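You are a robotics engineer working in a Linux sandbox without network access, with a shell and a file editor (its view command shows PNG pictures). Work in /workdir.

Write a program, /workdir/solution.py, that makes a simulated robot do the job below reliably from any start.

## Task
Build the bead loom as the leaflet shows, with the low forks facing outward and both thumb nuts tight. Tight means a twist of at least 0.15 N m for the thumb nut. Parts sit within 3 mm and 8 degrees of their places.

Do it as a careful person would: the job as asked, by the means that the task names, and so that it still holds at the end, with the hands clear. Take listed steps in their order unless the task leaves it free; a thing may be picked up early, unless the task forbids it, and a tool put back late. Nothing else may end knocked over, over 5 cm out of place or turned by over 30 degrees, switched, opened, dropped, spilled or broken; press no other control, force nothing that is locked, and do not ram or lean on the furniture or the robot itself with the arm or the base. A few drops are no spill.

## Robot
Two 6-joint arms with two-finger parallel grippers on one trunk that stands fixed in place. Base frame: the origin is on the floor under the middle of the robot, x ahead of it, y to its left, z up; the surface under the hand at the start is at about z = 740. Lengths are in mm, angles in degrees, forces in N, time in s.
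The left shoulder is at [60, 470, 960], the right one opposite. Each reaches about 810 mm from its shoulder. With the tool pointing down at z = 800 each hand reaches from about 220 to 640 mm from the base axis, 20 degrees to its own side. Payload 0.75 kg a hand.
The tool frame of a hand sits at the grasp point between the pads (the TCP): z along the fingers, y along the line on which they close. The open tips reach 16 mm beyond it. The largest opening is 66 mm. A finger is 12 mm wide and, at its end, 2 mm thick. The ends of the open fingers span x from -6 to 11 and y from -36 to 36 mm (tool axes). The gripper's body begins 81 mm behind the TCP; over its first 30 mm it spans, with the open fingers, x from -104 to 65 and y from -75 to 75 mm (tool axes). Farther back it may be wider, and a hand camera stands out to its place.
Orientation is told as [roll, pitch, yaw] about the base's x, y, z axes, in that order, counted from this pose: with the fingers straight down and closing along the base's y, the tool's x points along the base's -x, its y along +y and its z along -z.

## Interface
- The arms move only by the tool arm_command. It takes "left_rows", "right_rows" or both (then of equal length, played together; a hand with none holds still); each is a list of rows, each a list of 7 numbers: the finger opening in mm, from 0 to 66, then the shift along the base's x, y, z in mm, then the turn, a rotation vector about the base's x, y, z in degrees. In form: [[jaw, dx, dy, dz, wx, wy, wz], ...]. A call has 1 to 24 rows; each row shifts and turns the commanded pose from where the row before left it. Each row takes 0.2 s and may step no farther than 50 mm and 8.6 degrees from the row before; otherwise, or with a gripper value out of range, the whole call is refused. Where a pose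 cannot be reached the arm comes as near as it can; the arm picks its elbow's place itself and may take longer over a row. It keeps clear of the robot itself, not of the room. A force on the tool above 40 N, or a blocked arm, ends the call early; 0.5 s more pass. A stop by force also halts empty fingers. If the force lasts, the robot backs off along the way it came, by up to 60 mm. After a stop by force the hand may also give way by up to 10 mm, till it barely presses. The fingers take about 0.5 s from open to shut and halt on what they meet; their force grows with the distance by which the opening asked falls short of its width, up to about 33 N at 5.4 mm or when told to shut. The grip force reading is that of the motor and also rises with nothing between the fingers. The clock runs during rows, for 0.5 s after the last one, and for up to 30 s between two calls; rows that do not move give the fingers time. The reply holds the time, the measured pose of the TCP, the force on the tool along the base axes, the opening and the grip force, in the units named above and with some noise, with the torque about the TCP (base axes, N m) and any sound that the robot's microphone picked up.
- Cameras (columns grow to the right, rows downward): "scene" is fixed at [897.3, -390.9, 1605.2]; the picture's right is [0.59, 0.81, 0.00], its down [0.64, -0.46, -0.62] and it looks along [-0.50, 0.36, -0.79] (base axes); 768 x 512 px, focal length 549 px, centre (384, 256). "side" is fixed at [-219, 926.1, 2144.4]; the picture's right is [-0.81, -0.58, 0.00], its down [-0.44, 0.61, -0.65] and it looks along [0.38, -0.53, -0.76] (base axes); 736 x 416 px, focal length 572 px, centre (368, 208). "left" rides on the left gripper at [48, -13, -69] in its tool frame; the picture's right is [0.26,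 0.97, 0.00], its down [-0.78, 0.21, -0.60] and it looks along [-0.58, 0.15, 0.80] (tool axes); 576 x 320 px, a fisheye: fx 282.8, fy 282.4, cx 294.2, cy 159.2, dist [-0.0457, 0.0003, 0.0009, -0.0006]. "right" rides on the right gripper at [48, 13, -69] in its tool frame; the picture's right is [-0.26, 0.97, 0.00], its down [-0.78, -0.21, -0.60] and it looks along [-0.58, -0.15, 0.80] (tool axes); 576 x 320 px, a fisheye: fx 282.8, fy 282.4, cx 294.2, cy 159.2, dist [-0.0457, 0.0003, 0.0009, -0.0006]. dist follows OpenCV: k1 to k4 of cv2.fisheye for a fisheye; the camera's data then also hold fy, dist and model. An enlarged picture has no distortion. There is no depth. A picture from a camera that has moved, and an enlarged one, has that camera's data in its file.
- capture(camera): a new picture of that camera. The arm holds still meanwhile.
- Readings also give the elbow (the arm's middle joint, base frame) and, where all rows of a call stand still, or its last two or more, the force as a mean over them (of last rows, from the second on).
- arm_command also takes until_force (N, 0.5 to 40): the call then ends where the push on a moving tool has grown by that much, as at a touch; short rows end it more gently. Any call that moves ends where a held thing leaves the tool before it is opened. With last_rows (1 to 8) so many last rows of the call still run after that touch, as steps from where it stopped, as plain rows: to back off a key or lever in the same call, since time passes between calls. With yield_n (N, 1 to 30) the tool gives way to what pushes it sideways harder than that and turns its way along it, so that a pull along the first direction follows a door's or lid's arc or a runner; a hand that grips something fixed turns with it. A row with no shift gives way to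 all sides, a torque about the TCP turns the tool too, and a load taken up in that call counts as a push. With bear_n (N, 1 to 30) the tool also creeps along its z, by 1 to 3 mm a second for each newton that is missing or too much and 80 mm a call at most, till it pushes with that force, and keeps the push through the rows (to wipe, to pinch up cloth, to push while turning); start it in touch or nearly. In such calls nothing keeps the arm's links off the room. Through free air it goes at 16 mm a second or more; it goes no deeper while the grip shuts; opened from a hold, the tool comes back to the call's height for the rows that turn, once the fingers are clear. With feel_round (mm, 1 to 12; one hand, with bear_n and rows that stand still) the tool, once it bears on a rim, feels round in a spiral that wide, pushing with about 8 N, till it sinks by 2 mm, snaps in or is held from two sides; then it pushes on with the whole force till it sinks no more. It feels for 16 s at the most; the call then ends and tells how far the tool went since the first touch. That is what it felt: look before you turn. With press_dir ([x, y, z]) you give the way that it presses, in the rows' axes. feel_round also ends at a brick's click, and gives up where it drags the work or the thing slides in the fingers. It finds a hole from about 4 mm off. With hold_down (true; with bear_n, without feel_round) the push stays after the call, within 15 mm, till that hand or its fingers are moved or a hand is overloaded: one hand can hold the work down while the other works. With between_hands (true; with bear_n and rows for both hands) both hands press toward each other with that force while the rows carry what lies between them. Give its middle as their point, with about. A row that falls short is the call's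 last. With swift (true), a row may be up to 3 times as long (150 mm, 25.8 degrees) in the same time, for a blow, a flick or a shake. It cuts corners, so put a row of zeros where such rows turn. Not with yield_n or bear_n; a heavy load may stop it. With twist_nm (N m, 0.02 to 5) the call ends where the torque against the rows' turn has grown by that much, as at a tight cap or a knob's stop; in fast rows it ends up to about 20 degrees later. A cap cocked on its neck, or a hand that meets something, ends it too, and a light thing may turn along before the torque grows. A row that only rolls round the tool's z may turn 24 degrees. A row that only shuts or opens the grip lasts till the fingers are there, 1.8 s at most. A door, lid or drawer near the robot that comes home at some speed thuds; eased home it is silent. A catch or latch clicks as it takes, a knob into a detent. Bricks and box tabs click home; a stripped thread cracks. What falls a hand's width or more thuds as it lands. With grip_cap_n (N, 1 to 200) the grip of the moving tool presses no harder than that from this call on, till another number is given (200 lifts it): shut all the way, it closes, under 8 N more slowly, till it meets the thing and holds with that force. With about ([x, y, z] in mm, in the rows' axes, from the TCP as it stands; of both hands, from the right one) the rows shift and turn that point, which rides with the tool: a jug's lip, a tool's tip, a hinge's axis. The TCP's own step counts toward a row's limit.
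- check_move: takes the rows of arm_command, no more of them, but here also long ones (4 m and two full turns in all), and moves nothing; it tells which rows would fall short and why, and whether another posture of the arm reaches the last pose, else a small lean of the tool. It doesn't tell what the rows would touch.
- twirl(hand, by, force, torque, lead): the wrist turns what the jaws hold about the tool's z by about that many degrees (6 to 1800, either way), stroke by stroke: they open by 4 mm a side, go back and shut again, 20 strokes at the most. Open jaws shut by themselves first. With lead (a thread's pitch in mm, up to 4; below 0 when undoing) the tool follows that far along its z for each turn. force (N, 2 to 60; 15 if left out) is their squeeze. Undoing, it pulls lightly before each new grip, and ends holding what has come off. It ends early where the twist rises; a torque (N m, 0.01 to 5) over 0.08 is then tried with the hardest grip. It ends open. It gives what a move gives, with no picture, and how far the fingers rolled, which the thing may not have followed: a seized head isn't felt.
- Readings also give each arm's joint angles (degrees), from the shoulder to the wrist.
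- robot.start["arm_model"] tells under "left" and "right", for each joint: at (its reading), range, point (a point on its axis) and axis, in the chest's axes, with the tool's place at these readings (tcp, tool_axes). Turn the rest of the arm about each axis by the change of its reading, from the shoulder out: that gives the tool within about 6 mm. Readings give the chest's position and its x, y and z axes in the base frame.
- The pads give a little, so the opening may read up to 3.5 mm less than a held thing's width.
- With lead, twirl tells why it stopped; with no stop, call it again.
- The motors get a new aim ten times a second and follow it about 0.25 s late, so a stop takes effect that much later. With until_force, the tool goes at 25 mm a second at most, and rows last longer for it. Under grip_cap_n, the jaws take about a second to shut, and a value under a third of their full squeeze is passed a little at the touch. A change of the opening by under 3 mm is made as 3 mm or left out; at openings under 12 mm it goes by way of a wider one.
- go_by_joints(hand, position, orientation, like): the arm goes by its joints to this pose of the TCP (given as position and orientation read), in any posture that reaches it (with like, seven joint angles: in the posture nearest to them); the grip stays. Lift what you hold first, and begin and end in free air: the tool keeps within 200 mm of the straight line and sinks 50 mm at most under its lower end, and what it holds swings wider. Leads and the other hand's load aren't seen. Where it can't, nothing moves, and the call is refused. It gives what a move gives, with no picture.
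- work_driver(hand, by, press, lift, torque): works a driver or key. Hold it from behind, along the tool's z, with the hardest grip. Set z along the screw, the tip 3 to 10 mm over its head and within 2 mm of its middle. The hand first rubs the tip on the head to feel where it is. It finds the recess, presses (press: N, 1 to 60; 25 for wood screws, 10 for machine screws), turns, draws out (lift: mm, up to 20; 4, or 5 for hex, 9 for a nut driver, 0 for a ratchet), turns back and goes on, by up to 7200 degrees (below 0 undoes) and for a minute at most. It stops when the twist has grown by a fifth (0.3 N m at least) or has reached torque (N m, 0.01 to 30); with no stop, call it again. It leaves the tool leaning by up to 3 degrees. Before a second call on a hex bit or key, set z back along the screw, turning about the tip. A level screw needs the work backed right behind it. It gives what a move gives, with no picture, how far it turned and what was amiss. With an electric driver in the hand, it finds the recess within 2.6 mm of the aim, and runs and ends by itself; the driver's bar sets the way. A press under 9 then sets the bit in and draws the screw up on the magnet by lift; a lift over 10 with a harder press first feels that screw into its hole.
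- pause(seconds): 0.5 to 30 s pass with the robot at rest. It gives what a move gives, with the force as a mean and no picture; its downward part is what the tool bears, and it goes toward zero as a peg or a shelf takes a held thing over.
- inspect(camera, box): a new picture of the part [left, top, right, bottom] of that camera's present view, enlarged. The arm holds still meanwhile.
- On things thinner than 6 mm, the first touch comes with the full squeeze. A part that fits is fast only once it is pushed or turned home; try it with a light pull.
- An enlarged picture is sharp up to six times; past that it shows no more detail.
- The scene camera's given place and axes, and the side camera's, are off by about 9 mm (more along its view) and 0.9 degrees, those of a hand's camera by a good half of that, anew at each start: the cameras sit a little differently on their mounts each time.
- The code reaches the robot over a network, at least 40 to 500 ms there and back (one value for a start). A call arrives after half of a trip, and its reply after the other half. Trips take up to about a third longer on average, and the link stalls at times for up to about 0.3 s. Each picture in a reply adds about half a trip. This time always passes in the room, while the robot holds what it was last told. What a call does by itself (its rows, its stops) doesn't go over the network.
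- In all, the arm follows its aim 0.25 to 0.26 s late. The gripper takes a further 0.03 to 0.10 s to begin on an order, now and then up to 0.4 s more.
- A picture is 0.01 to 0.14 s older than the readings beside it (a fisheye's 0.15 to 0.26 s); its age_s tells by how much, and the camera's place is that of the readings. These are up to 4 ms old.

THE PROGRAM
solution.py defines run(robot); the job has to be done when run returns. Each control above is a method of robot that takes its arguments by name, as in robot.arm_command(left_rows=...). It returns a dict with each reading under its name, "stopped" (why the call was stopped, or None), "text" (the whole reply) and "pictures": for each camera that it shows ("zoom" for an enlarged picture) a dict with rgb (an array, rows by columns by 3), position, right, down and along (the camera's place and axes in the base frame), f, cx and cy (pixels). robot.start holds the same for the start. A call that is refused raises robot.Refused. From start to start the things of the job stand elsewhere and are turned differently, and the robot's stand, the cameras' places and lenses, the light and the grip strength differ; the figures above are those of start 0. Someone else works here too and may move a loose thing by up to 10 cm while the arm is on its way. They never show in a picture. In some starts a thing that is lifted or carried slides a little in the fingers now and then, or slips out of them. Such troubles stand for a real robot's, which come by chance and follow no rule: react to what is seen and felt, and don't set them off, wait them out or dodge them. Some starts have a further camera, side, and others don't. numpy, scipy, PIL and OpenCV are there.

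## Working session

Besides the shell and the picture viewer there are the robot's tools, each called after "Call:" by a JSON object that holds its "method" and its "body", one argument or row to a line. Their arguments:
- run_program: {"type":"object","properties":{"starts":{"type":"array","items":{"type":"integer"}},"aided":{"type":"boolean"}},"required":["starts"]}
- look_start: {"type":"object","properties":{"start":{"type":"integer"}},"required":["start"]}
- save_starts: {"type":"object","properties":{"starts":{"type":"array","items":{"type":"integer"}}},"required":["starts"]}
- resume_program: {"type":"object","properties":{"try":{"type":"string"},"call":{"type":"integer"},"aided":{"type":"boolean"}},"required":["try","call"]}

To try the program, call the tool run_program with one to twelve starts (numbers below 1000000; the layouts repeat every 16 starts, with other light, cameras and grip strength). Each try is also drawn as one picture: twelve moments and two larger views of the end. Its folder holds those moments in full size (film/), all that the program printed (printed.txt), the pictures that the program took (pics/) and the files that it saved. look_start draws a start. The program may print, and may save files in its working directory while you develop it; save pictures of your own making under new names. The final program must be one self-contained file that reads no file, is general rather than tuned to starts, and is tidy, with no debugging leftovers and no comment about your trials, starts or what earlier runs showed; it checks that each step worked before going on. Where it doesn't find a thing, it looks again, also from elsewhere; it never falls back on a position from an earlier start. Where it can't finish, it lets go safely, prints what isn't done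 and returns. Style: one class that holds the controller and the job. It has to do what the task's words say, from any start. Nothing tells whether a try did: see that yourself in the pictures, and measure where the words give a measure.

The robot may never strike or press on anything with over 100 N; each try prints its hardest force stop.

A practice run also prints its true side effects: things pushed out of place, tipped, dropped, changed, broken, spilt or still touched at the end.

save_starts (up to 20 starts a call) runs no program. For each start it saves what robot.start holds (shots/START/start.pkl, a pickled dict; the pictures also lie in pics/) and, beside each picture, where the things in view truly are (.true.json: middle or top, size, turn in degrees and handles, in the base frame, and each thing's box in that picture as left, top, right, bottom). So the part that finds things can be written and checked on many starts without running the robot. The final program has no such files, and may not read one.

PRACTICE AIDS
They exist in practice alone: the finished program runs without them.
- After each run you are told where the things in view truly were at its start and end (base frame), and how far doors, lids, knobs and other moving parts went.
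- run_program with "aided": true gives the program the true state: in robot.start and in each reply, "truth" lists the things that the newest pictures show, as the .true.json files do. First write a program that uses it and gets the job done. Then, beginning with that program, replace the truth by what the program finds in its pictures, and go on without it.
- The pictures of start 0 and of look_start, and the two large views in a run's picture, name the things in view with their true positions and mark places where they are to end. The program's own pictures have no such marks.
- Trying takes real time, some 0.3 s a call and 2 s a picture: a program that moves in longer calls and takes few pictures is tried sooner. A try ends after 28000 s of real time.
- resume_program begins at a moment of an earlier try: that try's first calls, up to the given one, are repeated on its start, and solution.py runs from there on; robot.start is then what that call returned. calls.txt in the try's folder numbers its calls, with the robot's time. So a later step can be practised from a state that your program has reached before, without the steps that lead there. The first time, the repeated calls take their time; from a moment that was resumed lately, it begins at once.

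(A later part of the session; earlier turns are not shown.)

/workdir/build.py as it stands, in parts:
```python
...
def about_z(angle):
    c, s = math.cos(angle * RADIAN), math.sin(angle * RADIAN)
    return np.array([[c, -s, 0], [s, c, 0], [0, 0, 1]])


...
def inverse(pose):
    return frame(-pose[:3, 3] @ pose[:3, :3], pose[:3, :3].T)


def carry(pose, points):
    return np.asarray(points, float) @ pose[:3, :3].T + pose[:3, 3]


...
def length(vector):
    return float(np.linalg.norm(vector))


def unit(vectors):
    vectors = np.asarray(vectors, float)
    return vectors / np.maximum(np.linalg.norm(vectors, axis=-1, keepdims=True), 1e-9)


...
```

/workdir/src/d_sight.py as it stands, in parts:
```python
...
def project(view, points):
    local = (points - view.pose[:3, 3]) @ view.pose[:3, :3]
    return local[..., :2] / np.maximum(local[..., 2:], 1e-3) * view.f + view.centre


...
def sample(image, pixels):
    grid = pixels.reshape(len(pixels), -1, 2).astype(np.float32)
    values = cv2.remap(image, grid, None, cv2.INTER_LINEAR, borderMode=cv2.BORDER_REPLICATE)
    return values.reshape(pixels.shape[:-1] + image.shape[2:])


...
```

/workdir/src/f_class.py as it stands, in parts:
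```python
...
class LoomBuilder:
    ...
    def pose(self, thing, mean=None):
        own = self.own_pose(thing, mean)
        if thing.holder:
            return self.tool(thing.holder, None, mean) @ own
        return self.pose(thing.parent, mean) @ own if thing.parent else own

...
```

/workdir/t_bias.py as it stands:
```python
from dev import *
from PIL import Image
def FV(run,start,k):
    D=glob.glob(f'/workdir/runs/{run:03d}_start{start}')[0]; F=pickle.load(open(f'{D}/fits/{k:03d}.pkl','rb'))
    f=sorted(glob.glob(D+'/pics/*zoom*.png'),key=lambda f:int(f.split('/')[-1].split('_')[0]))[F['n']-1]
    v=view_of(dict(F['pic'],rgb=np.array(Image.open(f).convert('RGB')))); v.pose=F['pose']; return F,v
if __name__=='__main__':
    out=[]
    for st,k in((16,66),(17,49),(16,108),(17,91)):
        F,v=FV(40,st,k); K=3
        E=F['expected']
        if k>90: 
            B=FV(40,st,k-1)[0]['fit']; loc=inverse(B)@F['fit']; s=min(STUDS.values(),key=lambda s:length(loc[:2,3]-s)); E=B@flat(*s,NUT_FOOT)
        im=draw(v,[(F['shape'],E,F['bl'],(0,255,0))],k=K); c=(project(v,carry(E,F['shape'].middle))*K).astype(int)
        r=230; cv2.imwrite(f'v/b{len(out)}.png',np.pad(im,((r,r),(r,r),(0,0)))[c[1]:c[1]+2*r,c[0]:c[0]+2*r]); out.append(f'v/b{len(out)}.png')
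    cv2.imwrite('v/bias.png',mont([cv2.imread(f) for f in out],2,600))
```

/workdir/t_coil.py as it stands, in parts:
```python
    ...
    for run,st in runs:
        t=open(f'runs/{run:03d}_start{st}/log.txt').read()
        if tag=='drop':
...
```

View /workdir/v/a.png

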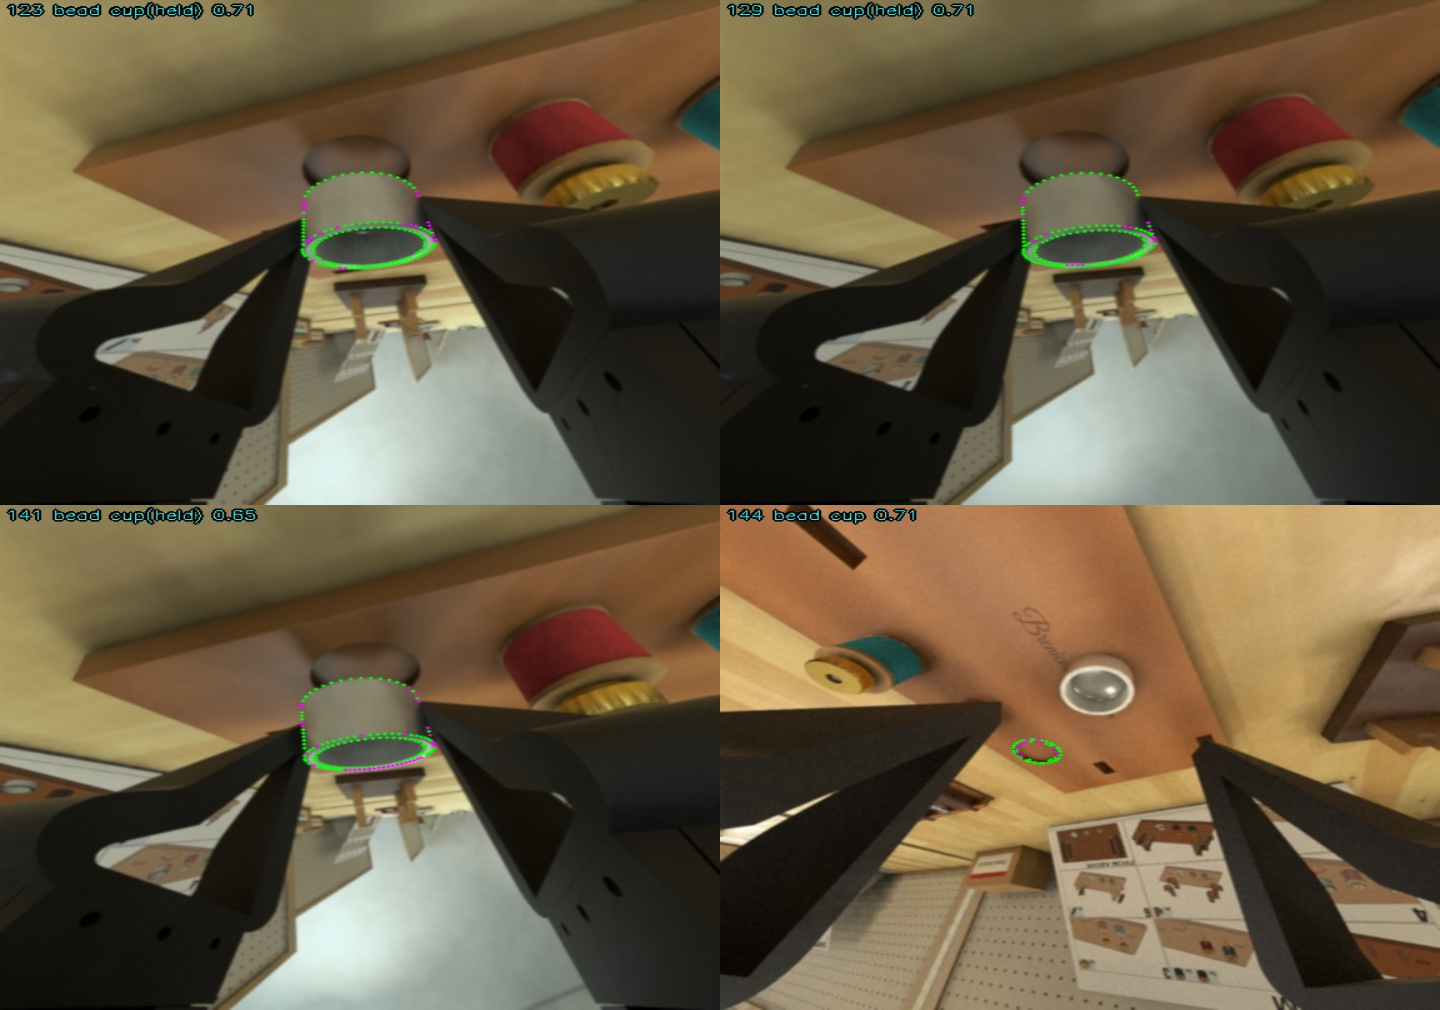

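```bash
cd /workdir; awk '/DROP bead/{f=1} f' runs/051_start51/log.txt | grep "DROP\|RAKE\|RECOG\|bead cup score" | cut -c1-120 | head -8; grep "cradle has moved" -B5 -A5 runs/051_start42/log.txt | cut -c1-170; grep "COMPARE" runs/051_start42/log.txt;  awk '/DROP spring/{f=1} f' runs/051_start42/log.txt | grep "DROP\|RAKE\|RECOG.*True\|MOVE\|match.*close" | cut -c1-150 | head -7; grep -h "RAKE" -B3 -A4 runs/051_start41/log.txt runs/051_start42/log.txt | grep -v fit | cut -c1-120 | head -14
cat > t_cup.py <<'E'
from t_bias import *
import re
def feats(v,pose):
    eye=carry(inverse(pose),v.pose[:3,3]); facing=[about_z(a)@unit(eye*(1,1,0))*20.5 for a in(-30,0,30)]
    c=np.median(sample(v.image,project(v,carry(pose,[p+UP*h for p in facing for h in(10,16,22)]))),0)
    d=np.median(sample(v.image,project(v,carry(pose,list(itertools.product((-8,0,8),(-8,0,8),(14,24)))))),0); return c[0]-c[2],d[0]-d[2]
for tag,runs in(('true',[(50,s) for s in(46,52,54,55,56,60)]+[(43,s) for s in (20,26,28,30,31)]+[(49,s) for s in range(40,46)]+[(51,44),(51,42)]),('false',[(51,47),(51,51)])):
    out=[]
    for run,st in runs:
        t=open(f'runs/{run:03d}_start{st}/log.txt').read()
        if tag=='false': t=t[t.index('Setback: the bead cup'):]
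        for k,sc in re.findall(r'fit(\d+) pic\d+ bead cup score \S+ proof (\S+)',t):
            if float(sc)<.5: continue
            F,v=FV(run,st,int(k)); out.append((length(F['fit'][:3,3]-v.pose[:3,3]),*feats(v,F['fit'])))
    out=np.array(out)
    for far in(0,1):
        o=out[(out[:,0]>500)==far]
        if len(o): print(tag,far,len(o),np.percentile(o[:,1:],(0,5,50,95,100),axis=0).round(2).T.tolist())
E
python3 t_cup.py
```

```text
[593] DROP bead cup [436. -56. 837.] u 0.79
[604]   fit146 pic72 bead cup score 0.71 proof 0.71 n 45 sur 4.2 [ -1.6  -3.6 -12.1   4.3  -0.5  -0. ]
[610]   fit147 pic73 bead cup score 0.87 proof 0.87 n 102 sur 5.9 [ 0.8  6.1  0.4  0.9 -1.5 -0.9]
[610] RECOG bead cup True [436. -52. 853.] 130
[610] RAKE bead cup [415.  37. 740.]
[635]   fit149 pic74 bead cup score 0.88 proof 0.88 n 100 sur 4.2 [ -3.2   2.9 -12.4   0.8   1.1  -0. ]
[638]   fit150 pic75 bead cup score 0.88 proof 0.88 n 111 sur 3.9 [ 1.1 -2.1  2.2  0.1  0.1  0. ]
[638] RECOG bead cup True [415.  35. 755.] 130
[44]   match red spool pic4 far 5s 0.78@653,-133,18/-0/t0 0.29@585,186,38/-0/t0
[44]   match red spool pic5 far 4s 0.29@583,186,38/-0/t0
[44]   match red spool pic6 far 4s 0.81@652,-134,18/4/t0 0.22@726,-186,18/-6/t0
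[48]   fit30 pic17 base score 0.89 proof 0.54 n 61 sur 1.6 [-0.8  0.3 -1.2 -0.1  0.2 -0.1]
[48]   fit31 pic17 bar cradle score 0.26 proof 0.26 n 126 sur 0.8 [-0.2  0.4  0.2 -0.1 -0.2 -0.1]
[48] REPORT Setback: the bar cradle has moved.
[55]   fit32 pic18 base score 0.93 proof 0.86 n 93 sur 0.6 [ 0.4 -0.5 -0.7 -0.1 -0.   0. ]
[55]   fit33 pic18 bar cradle score 0.54 proof 0.54 n 587 sur 0.5 [ 0.   0.5 -0.4  0.1  0.  -0. ]
[55]   match bar cradle pic18 close 8s 0.68@488,-261,16/-109/t1 0.54@472,-308,16/71/t0 0.54@504,-213,15/71/t0 0.51@485,-268,17/71/t1
[55]   fit34 pic18 bar cradle score 0.68 proof 0.68 n 633 sur 1.5 [-0.   0.  -0.1 -0.4  0.5  0. ]
[58]   fit35 pic19 bar cradle score 0.68 proof 0.68 n 597 sur 1.4 [-1.1  0.   0.3 -0.2 -0.2 -0. ]
[81] COMPARE bas 1/0 blo 2 cra 0 spo 3 spo 1 nut 1 nut 2 cup 1 upr 2/-0 upr 2/-0 upr 2/-0 upr 3/-0 rol 0 rol 1 bar 1 bar 0
[1126] DROP spring bar [348.   1. 883.] u 0.93
[1135]   match spring bar pic139 close 1s 0.54@332,-39,6/92/t0 0.38@295,-41,6/99/t0 0.36@407,-21,26/98/t0 0.31@278,-10,6/80/t0
[1147]   match spring bar pic139 close tumbled 1s 0.58@298,-4,70/54/t89 0.54@312,-7,64/82/t84 0.48@330,2,78/134/t88
[1172]   match spring bar pic152 close 1s
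[1172]   match spring bar pic152 close tumbled 1s 0.22@760,-200,38/-3/t88
[1177]   match spring bar pic153 close 1s 0.26@745,88,6/140/t0 0.25@768,115,6/136/t0
[1177]   match spring bar pic153 close tumbled 1s 0.29@716,99,31/78/t87
[777] RECOG warp roller True [ 453. -201.  871.] 130
[777] RAKE warp roller [ 453. -200.  750.]
[785]   settle 4 [0.61 4.54] rot [0.1 0.1 0.1] 5 calls
[790]   lower [3.16 5.75] F [-1.3  0.4 11.5] 5 calls
[797] REPORT Setback: the warp roller does not get to its place.
--
[880]   sits upright True [-0.3 -0.6 -0.2] tilt 0.3
[880] RAKE upright [485. 180. 746.]
[886]   settle 4 [0.78 4.73] rot [-0.3  0.7  0.3] 4 calls
[891]   lower [1.7  4.49] F [-10.8   7.5  11.8] 5 calls
[898] REPORT Setback: the upright does not get to its place.
--
[1658] RECOG spring bar True [321. -49. 746.] 55
[1658] RAKE spring bar [298.  -1. 793.]
true 0 77 [[0.03, 0.08, 0.33, 0.47, 0.53], [0.03, 0.04, 0.11, 0.24, 0.33]]
true 1 14 [[0.2, 0.2, 0.3, 0.6, 0.86], [0.04, 0.05, 0.12, 0.2, 0.2]]
false 0 44 [[0.42, 0.54, 0.62, 0.71, 0.73], [0.22, 0.56, 0.65, 0.72, 0.75]]
```

```bash
cd /workdir && cat mk.sh && wc -l src/* && cat src/a_head.py src/b_geom.py src/c_shapes.py
```

```text
cat /workdir/src/*.py > /workdir/build.py
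    11 src/a_head.py
   140 src/b_geom.py
   206 src/c_shapes.py
   289 src/d_sight.py
   238 src/e_plan.py
   478 src/f_class.py
   154 src/g_choose.py
   364 src/h_skills.py
   178 src/i_find.py
   155 src/j_job.py
  2213 total
"""Builds the bead loom of the leaflet with two soft arms and four cameras."""

import functools
import itertools
import math
from types import SimpleNamespace as Record

import cv2
import numpy as np
from scipy.spatial import ConvexHull


# --------------------------------------------------------------------------- poses

UP = np.array([0.0, 0.0, 1.0])
TOOL_DOWN = np.diag([-1.0, 1.0, -1.0])
RADIAN = math.pi / 180


def rotation(vector):
    """Rotation matrix of a rotation vector in degrees."""
    return cv2.Rodrigues(np.asarray(vector, float) * RADIAN)[0]


def rotation_vector(matrix):
    return cv2.Rodrigues(np.ascontiguousarray(matrix))[0].ravel() / RADIAN


def about_x(angle):
    c, s = math.cos(angle * RADIAN), math.sin(angle * RADIAN)
    return np.array([[1, 0, 0], [0, c, -s], [0, s, c]])


def about_y(angle):
    c, s = math.cos(angle * RADIAN), math.sin(angle * RADIAN)
    return np.array([[c, 0, s], [0, 1, 0], [-s, 0, c]])


def about_z(angle):
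    c, s = math.cos(angle * RADIAN), math.sin(angle * RADIAN)
    return np.array([[c, -s, 0], [s, c, 0], [0, 0, 1]])


def frame(position=(0, 0, 0), axes=None):
    pose = np.eye(4)
    pose[:3, 3] = position
    if axes is not None:
        pose[:3, :3] = axes
    return pose


def flat(x, y, z, yaw=0.0):
    return frame((x, y, z), about_z(yaw))


def inverse(pose):
    return frame(-pose[:3, 3] @ pose[:3, :3], pose[:3, :3].T)


def carry(pose, points):
    return np.asarray(points, float) @ pose[:3, :3].T + pose[:3, 3]


def shifted(pose, shift):
    return frame(pose[:3, 3] + shift, pose[:3, :3])


def nudged(pose, twist):
    """The pose shifted by twist[:3] and turned about its own origin by twist[3:]."""
    return frame(pose[:3, 3] + twist[:3], rotation(twist[3:]) @ pose[:3, :3])


def twist_between(start, end):
    return np.r_[end[:3, 3] - start[:3, 3], rotation_vector(end[:3, :3] @ start[:3, :3].T)]


def length(vector):
    return float(np.linalg.norm(vector))


def unit(vectors):
    vectors = np.asarray(vectors, float)
    return vectors / np.maximum(np.linalg.norm(vectors, axis=-1, keepdims=True), 1e-9)


def angle_between(a, b):
    return math.acos(np.clip(unit(a) @ unit(b), -1, 1)) / RADIAN


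def heading(vector):
    return math.atan2(vector[1], vector[0]) / RADIAN


def wrapped(angle):
    return (angle + 180) % 360 - 180


# --------------------------------------------------------------------------- arm geometry

JOINTS = [0, 1, 3, 4, 5, 6]


def arm_geometry(name, start):
    model = start["arm_model"][name]
    points = np.array(model["point"]) + start["chest position"]
    upper = points[3] - points[1]
    return Record(
        name=name,
        side=1 if name == "right" else -1,
        shoulder=points[1],
        upper=length(upper),
        bend=math.copysign(angle_between(upper, UP), upper[0]) - model["at"][1],
        fore=length(points[5] - points[3]),
        hand=length(np.array(model["tcp"]) - model["point"][5]),
        limits=np.array(model["range"])[JOINTS].T,
    )


def skeleton(arm, q):
    """Elbow, wrist and tool pose at the joint angles q."""
    swing = about_z(arm.side * q[0])
    elbow = arm.shoulder + (swing @ about_y(q[1] + arm.bend))[:, 2] * arm.upper
    forearm = swing @ about_y(q[1] + q[2])
    wrist = elbow + forearm[:, 2] * arm.fore
    axes = forearm @ about_z(arm.side * q[3]) @ about_y(q[4]) @ about_z(arm.side * q[5])
    return elbow, wrist, frame(wrist + axes[:, 2] * arm.hand, axes)


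def tool_pose(arm, q):
    return skeleton(arm, q)[2]


def joint_angles(arm, pose):
    """Elbow-up joint angles for one or many tool poses; beyond reach, those of the stretched arm."""
    x, y, z = (pose[..., :3, 3] - pose[..., :3, 2] * arm.hand - arm.shoulder).T
    knee = np.arccos(np.clip((x * x + y * y + z * z - arm.upper ** 2 - arm.fore ** 2) / (2 * arm.upper * arm.fore), -1, 1))
    slope = np.arctan2(np.hypot(x, y), z) - np.arctan2(arm.fore * np.sin(knee), arm.upper + arm.fore * np.cos(knee))
    swing, pitch = np.arctan2(y, x), slope + knee
    east, north, up = np.moveaxis(pose[..., :3, :3].T, 1, 0)
    outward, across = east * np.cos(swing) + north * np.sin(swing), north * np.cos(swing) - east * np.sin(swing)
    below, along = outward * np.cos(pitch) - up * np.sin(pitch), outward * np.sin(pitch) + up * np.cos(pitch)
    angles = np.array([swing, slope, knee, np.arctan2(across[2], below[2]), np.arccos(np.clip(along[2], -1, 1)),
                       np.arctan2(along[1], -along[0])]).T / RADIAN
    return angles * (arm.side, 1, 1, arm.side, 1, arm.side) + (0, -arm.bend, arm.bend, 0, 0, 0)


def jacobian(arm, q):
    """Tool twist (mm, degrees) per degree of each joint."""
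    pose = tool_pose(arm, q)
    return np.array([twist_between(pose, tool_pose(arm, q + step)) for step in np.eye(6) * 0.05]).T / 0.05



# --------------------------------------------------------------------------- shapes

TABLE = 740.0
PLATE = 20.0
BLOCK = 18.0
STUD_TOP = 67.0
STUDS = {"teal": (-68, -62), "red": (-2, -62)}
RECESS = (66, -60)
RECESS_DEPTH = 7.0
MORTISES = [(122, 80), (122, -20), (-122, 80), (-122, -20)]
SOCKETS = [(48, 36), (48, -36), (-48, 36), (-48, -36)]
NOTCHES = [(-75, 21), (25, 21), (-25, 19), (75, 19)]
TENON = 14.0
SPOOL_HEIGHT = 35.8
NUT_FOOT = 56.0
LOW_FORK = (16.6, 30.7)
HIGH_FORK = (-13.3, 66.5)


def line(start, end, pitch):
    """Points along an edge, each followed by the edge's direction."""
    start, end = np.asarray(start, float), np.asarray(end, float)
    count = max(1, round(length(end - start) / pitch))
    points = start + np.outer((np.arange(count) + 0.5) / count, end - start)
    return np.c_[points, np.tile(unit(end - start), (count, 1))]


def chain(corners, pitch):
    return np.vstack([line(a, b, pitch) for a, b in zip(corners, corners[1:])])


def rectangle(x, y, z, half_x, half_y, pitch):
    return chain([(x + a * half_x, y + b * half_y, z) for a, b in ((1, 1), (-1, 1), (-1, -1), (1, -1), (1, 1))], pitch)


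def ring(x, y, z, radius, pitch):
    angles = np.linspace(0, 2 * math.pi, max(10, round(2 * math.pi * radius / pitch)), endpoint=False)
    cos, sin = np.cos(angles), np.sin(angles)
    return np.c_[x + radius * cos, y + radius * sin, z + 0 * cos, -sin, cos, 0 * cos]


def hull(corners, shrink=0.25):
    """The planes that bound a convex solid."""
    planes = np.unique(ConvexHull(np.asarray(corners, float)).equations.round(4), axis=0)
    return planes + (0, 0, 0, shrink)


def cuboid(low, high):
    return hull(list(itertools.product(*zip(low, high))))


def drum(x, y, low, high, radius):
    return hull(np.vstack([ring(x, y, z, radius, radius / 3.5)[:, :3] for z in (low, high)]), 0.1)


def rod(start, end, radius):
    return np.array(start, float), np.array(end, float), radius


def bulk(x, y, low, high, half_x, half_y, radius=0.0):
    """A box with rounded upright edges that the hand has to keep clear of."""
    return x, y, (low + high) / 2, half_x, half_y, (high - low) / 2, radius


def shape_of(edges, solids, bulks=(), rods=(), pitch=2.0):
    edges = np.vstack(edges)
    middle = (edges[:, :3].min(0) + edges[:, :3].max(0)) / 2
    return Record(edges=edges, solids=list(solids), bulks=np.array(bulks, float), rods=list(rods), pitch=pitch,
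                  middle=middle, radius=np.linalg.norm(edges[:, :3] - middle, axis=1).max(), outlines={})


def base_shape():
    edges = [rectangle(0, 0, PLATE, 160, 95, 6), ring(*RECESS, PLATE, 22.1, 4)]
    edges += [rectangle(x, y, PLATE, 13.25, 6.25, 3) for x, y in MORTISES]
    studs = STUDS.values()
    return shape_of(edges, [cuboid((-160, -95, 0), (160, 95, PLATE))] + [drum(x, y, PLATE, STUD_TOP, 2.7) for x, y in studs],
                    [bulk(0, 0, 0, PLATE, 160, 95)] + [bulk(x, y, PLATE, STUD_TOP, 0, 0, 3) for x, y in studs],
                    [rod((x, y, PLATE + 4), (x, y, STUD_TOP - 2), 2.85) for x, y in studs], 4)


def block_shape():
    edges = [rectangle(0, 0, BLOCK, 95, 60, 5), rectangle(0, 0, 0, 95, 60, 7)]
    return shape_of(edges, [cuboid((-95, -60, 0), (95, 60, BLOCK))], [bulk(0, 0, 0, BLOCK, 95, 60)])


def cradle_shape():
    spans = ((-100, -81.2), (-68.8, -29), (-21, 18.8), (31.2, 71), (79, 100))
    edges = [rectangle((a + b) / 2, y, 22, (b - a) / 2, 5, 5) for a, b in spans for y in (-52, 52)]
    edges += [line((x, -47, 6), (x, 47, 6), 5) for x in (-100, 100)] + [line((-100, y, 0), (100, y, 0), 7) for y in (-62, 62)]
    solids = [cuboid((-100, -62, 0), (100, 62, 6))] + [cuboid((-100, y - 5, 0), (100, y + 5, 20)) for y in (-52, 52)]
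    return shape_of(edges, solids, [bulk(0, 0, 0, 6, 100, 62)] + [bulk(0, y, 0, 22, 100, 5) for y in (-52, 52)])


def spool_shape():
    top = SPOOL_HEIGHT
    circles = ((top, 17.1), (top - 3, 16.8), (3, 16.1), (0, 16.7))
    edges = [ring(0, 0, z, radius, 2) for z, radius in circles] + [ring(0, 0, top - 1, 3.7, 1)]
    solids = [drum(0, 0, 0, top - 1.2, 15.9), drum(0, 0, top - 3, top - 1.2, 16.6), drum(0, 0, 0, 3, 16.6)]
    return shape_of(edges, solids, [bulk(0, 0, 0, top, 0, 0, 17)], [rod((0, 0, 4), (0, 0, top - 4), 16.1)], 1.5)


def nut_shape():
    """A fluted head on a collar."""
    edges = [ring(0, 0, z, radius, pitch) for z, radius, pitch in ((13, 11.4, 1.5), (13, 3.1, 1), (4, 11.6, 2), (0, 7.8, 1.5),
                                                                   (0, 3.8, 1))]
    solids = [drum(0, 0, 4, 11.5, 11.5), drum(0, 0, 4, 13, 11), drum(0, 0, 0, 5, 7.5)]
    return shape_of(edges, solids, [bulk(0, 0, 0, 13, 0, 0, 12)], [rod((0, 0, 5), (0, 0, 11), 11.9)], 1.5)


def cup_shape():
    edges = [ring(0, 0, 28, 21.2, 2), ring(0, 0, 28, 18, 2), ring(0, 0, 1.2, 21, 3)]
    return shape_of(edges, [drum(0, 0, 1, 28, 20.9)], [bulk(0, 0, 0, 28, 0, 0, 21.5)], [rod((0, 0, 3), (0, 0, 26), 21)])


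def upright_shape():
    """Its origin is at the root of the tenon, and its x points to the low fork."""
    runs = [[(-24, 0), (-24, 75.5)], [(-22, 77.3), (-18.6, 77.3)], [(-16.6, 75), (-16.6, 67)], [(-10, 67), (-10, 75)],
            [(-8, 77.3), (-4, 77.3)], [(-2, 75.5), (-2, 64.5), (8, 41.5)], [(11.3, 39), (11.3, 31)],
            [(12.9, 27.2), (16.6, 25.7), (20.3, 27.2)], [(22, 31), (22, 39)], [(24, 41.3), (29.5, 41.3)],
            [(32, 38.5), (32, 0), (13, 0)], [(-13, 0), (-24, 0)], [(13, -1), (13, -13)], [(12, -14), (-12, -14)],
            [(-13, -13), (-13, -1)]]
    edges = [chain([(x, y, z) for x, z in run], 2.5) for run in runs for y in (-6, 6)]
    crossings = ((-24, 0), (32, 0), (-23.4, 76.8), (-2.6, 76.8), (31.2, 40.4), (23.5, 41.3), (-18.3, 77.3), (-8.3, 77.3),
                 (12.5, -13.5), (-12.5, -13.5))
    edges += [line((x, -5, z), (x, 5, z), 2) for x, z in crossings]
    pieces = ([(-24, 0), (32, 0), (32, 25.7), (-24, 25.7)], [(-24, 20), (11.3, 20), (11.3, 34), (-2, 64), (-24, 64)],
              [(22, 20), (32, 20), (32, 39), (29.5, 41), (24, 41), (22, 39)], [(-13, -14), (13, -14), (13, 5), (-13, 5)],
              [(-24, 60), (-16.6, 60), (-16.6, 75), (-18.6, 77), (-22, 77), (-24, 75)],
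              [(-10, 60), (-2, 60), (-2, 75), (-4, 77), (-8, 77), (-10, 75)])
    solids = [hull([(x, y, z) for x, z in piece for y in (-6, 6)]) for piece in pieces]
    return shape_of(edges, solids, [bulk(4, 0, -TENON, 42, 28, 6), bulk(-11, 0, 42, 78, 13, 6)])


def shaft_shape(radius, half, pin):
    """A roller or a spring bar along y: a body between two pins."""
    lay = frame(axes=about_x(90))
    circles = [ring(0, 0, side * z, size, 1.5) for side in (-1, 1) for z, size in ((half, radius - 0.5), (60.5, pin))]
    rods = [rod((0, 1 - half, 0), (0, half - 1, 0), radius)] + [rod((0, side * (half + 2), 0), (0, side * 60, 0), pin)
                                                                for side in (-1, 1)]
    solids = placed([drum(0, 0, -half, half, radius - 0.6), drum(0, 0, -60.5, 60.5, pin - 0.1)], lay)
    return shape_of([moved_edges(edges, lay) for edges in circles], solids,
                    [bulk(0, 0, -radius, radius, radius, half), bulk(0, 0, -pin, pin, pin, 61)], rods)


def moved_edges(edges, pose):
    return np.c_[carry(pose, edges[:, :3]), edges[:, 3:] @ pose[:3, :3].T]


def placed(solids, pose):
    back = inverse(pose)
    return [planes @ back for planes in solids]


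def assembly(members):
    """One shape made of (shape, pose) pairs."""
    return shape_of([moved_edges(shape.edges, pose) for shape, pose in members],
                    [solid for shape, pose in members for solid in placed(shape.solids, pose)],
                    rods=[(*carry(pose, (a, b)), radius) for shape, pose in members for a, b, radius in shape.rods],
                    pitch=members[0][0].pitch)


FINGER_SECTIONS = ((16, -2.1, 7.8, 0, 1.5), (-40, -23, 19, 5.7, 25), (-50, -27, 30, 7, 27), (-62, -27, 30, 7, 27),
                   (-85, -20, 20, 7, 27))
HAND_BOXES = (((-24, -76, -112), (24, 76, -81)), ((-32, -32, -200), (30, 32, -112)), ((-104, -23, -135), (-50, 23, -84)),
              ((-60, -23, -150), (-20, 23, -115)))


def camera_place(side):
    return np.array([48.0, 13 * side, -69])


def finger_corners(opening, side):
    """Per cross-section of a finger, from the tip back, its four corners in the tool frame."""
    return np.array([[(x, side * (y + opening / 2), z) for x, y in ((x0, y0), (x1, y0), (x1, y1), (x0, y1))]
                     for z, x0, x1, y0, y1 in FINGER_SECTIONS])


def finger_shape(opening):
    """The straight edges that the fingers show to their own camera."""
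    runs = (((8, 1.5, 16), (13.8, 14.3, -13)), ((6.2, 0, 16.2), (-1.2, -0.1, 15.8)), ((-2.1, 0, 15), (-25.4, 6.5, -48)))
    return shape_of([line(*[(x, side * (y + opening / 2), z) for x, y, z in run], 1.2) for run in runs for side in (-1, 1)], [])


@functools.lru_cache(maxsize=None)
def hand_solids(opening):
    fingers = [finger_corners(opening, side) for side in (-1, 1)]
    return ([hull(part.reshape(-1, 3), -0.7) for finger in fingers for part in (finger[:2], finger[1:])]
            + [cuboid(*box) for box in HAND_BOXES])


@functools.lru_cache(maxsize=None)
def hand_points(opening, side):
    """Points all over the hand and its camera, but for the very fingertips, in the tool frame."""
    points = [chain(corners, 7)[:, :3] for finger in (-1, 1) for corners in finger_corners(opening, finger).swapaxes(0, 1)]
    for low, high in HAND_BOXES + (((40, 13 * side - 13, -96), (66, 13 * side + 13, -66)),):
        grid = np.array(list(itertools.product(*[np.linspace(a, b, round((b - a) / 16) + 1) for a, b in zip(low, high)])))
        points.append(grid[((grid == low) | (grid == high)).any(1)])
    return np.vstack(points)


@functools.lru_cache(maxsize=None)
def hand_corners(side):
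    points = hand_points(28, side)
    return points[ConvexHull(points).vertices]
```

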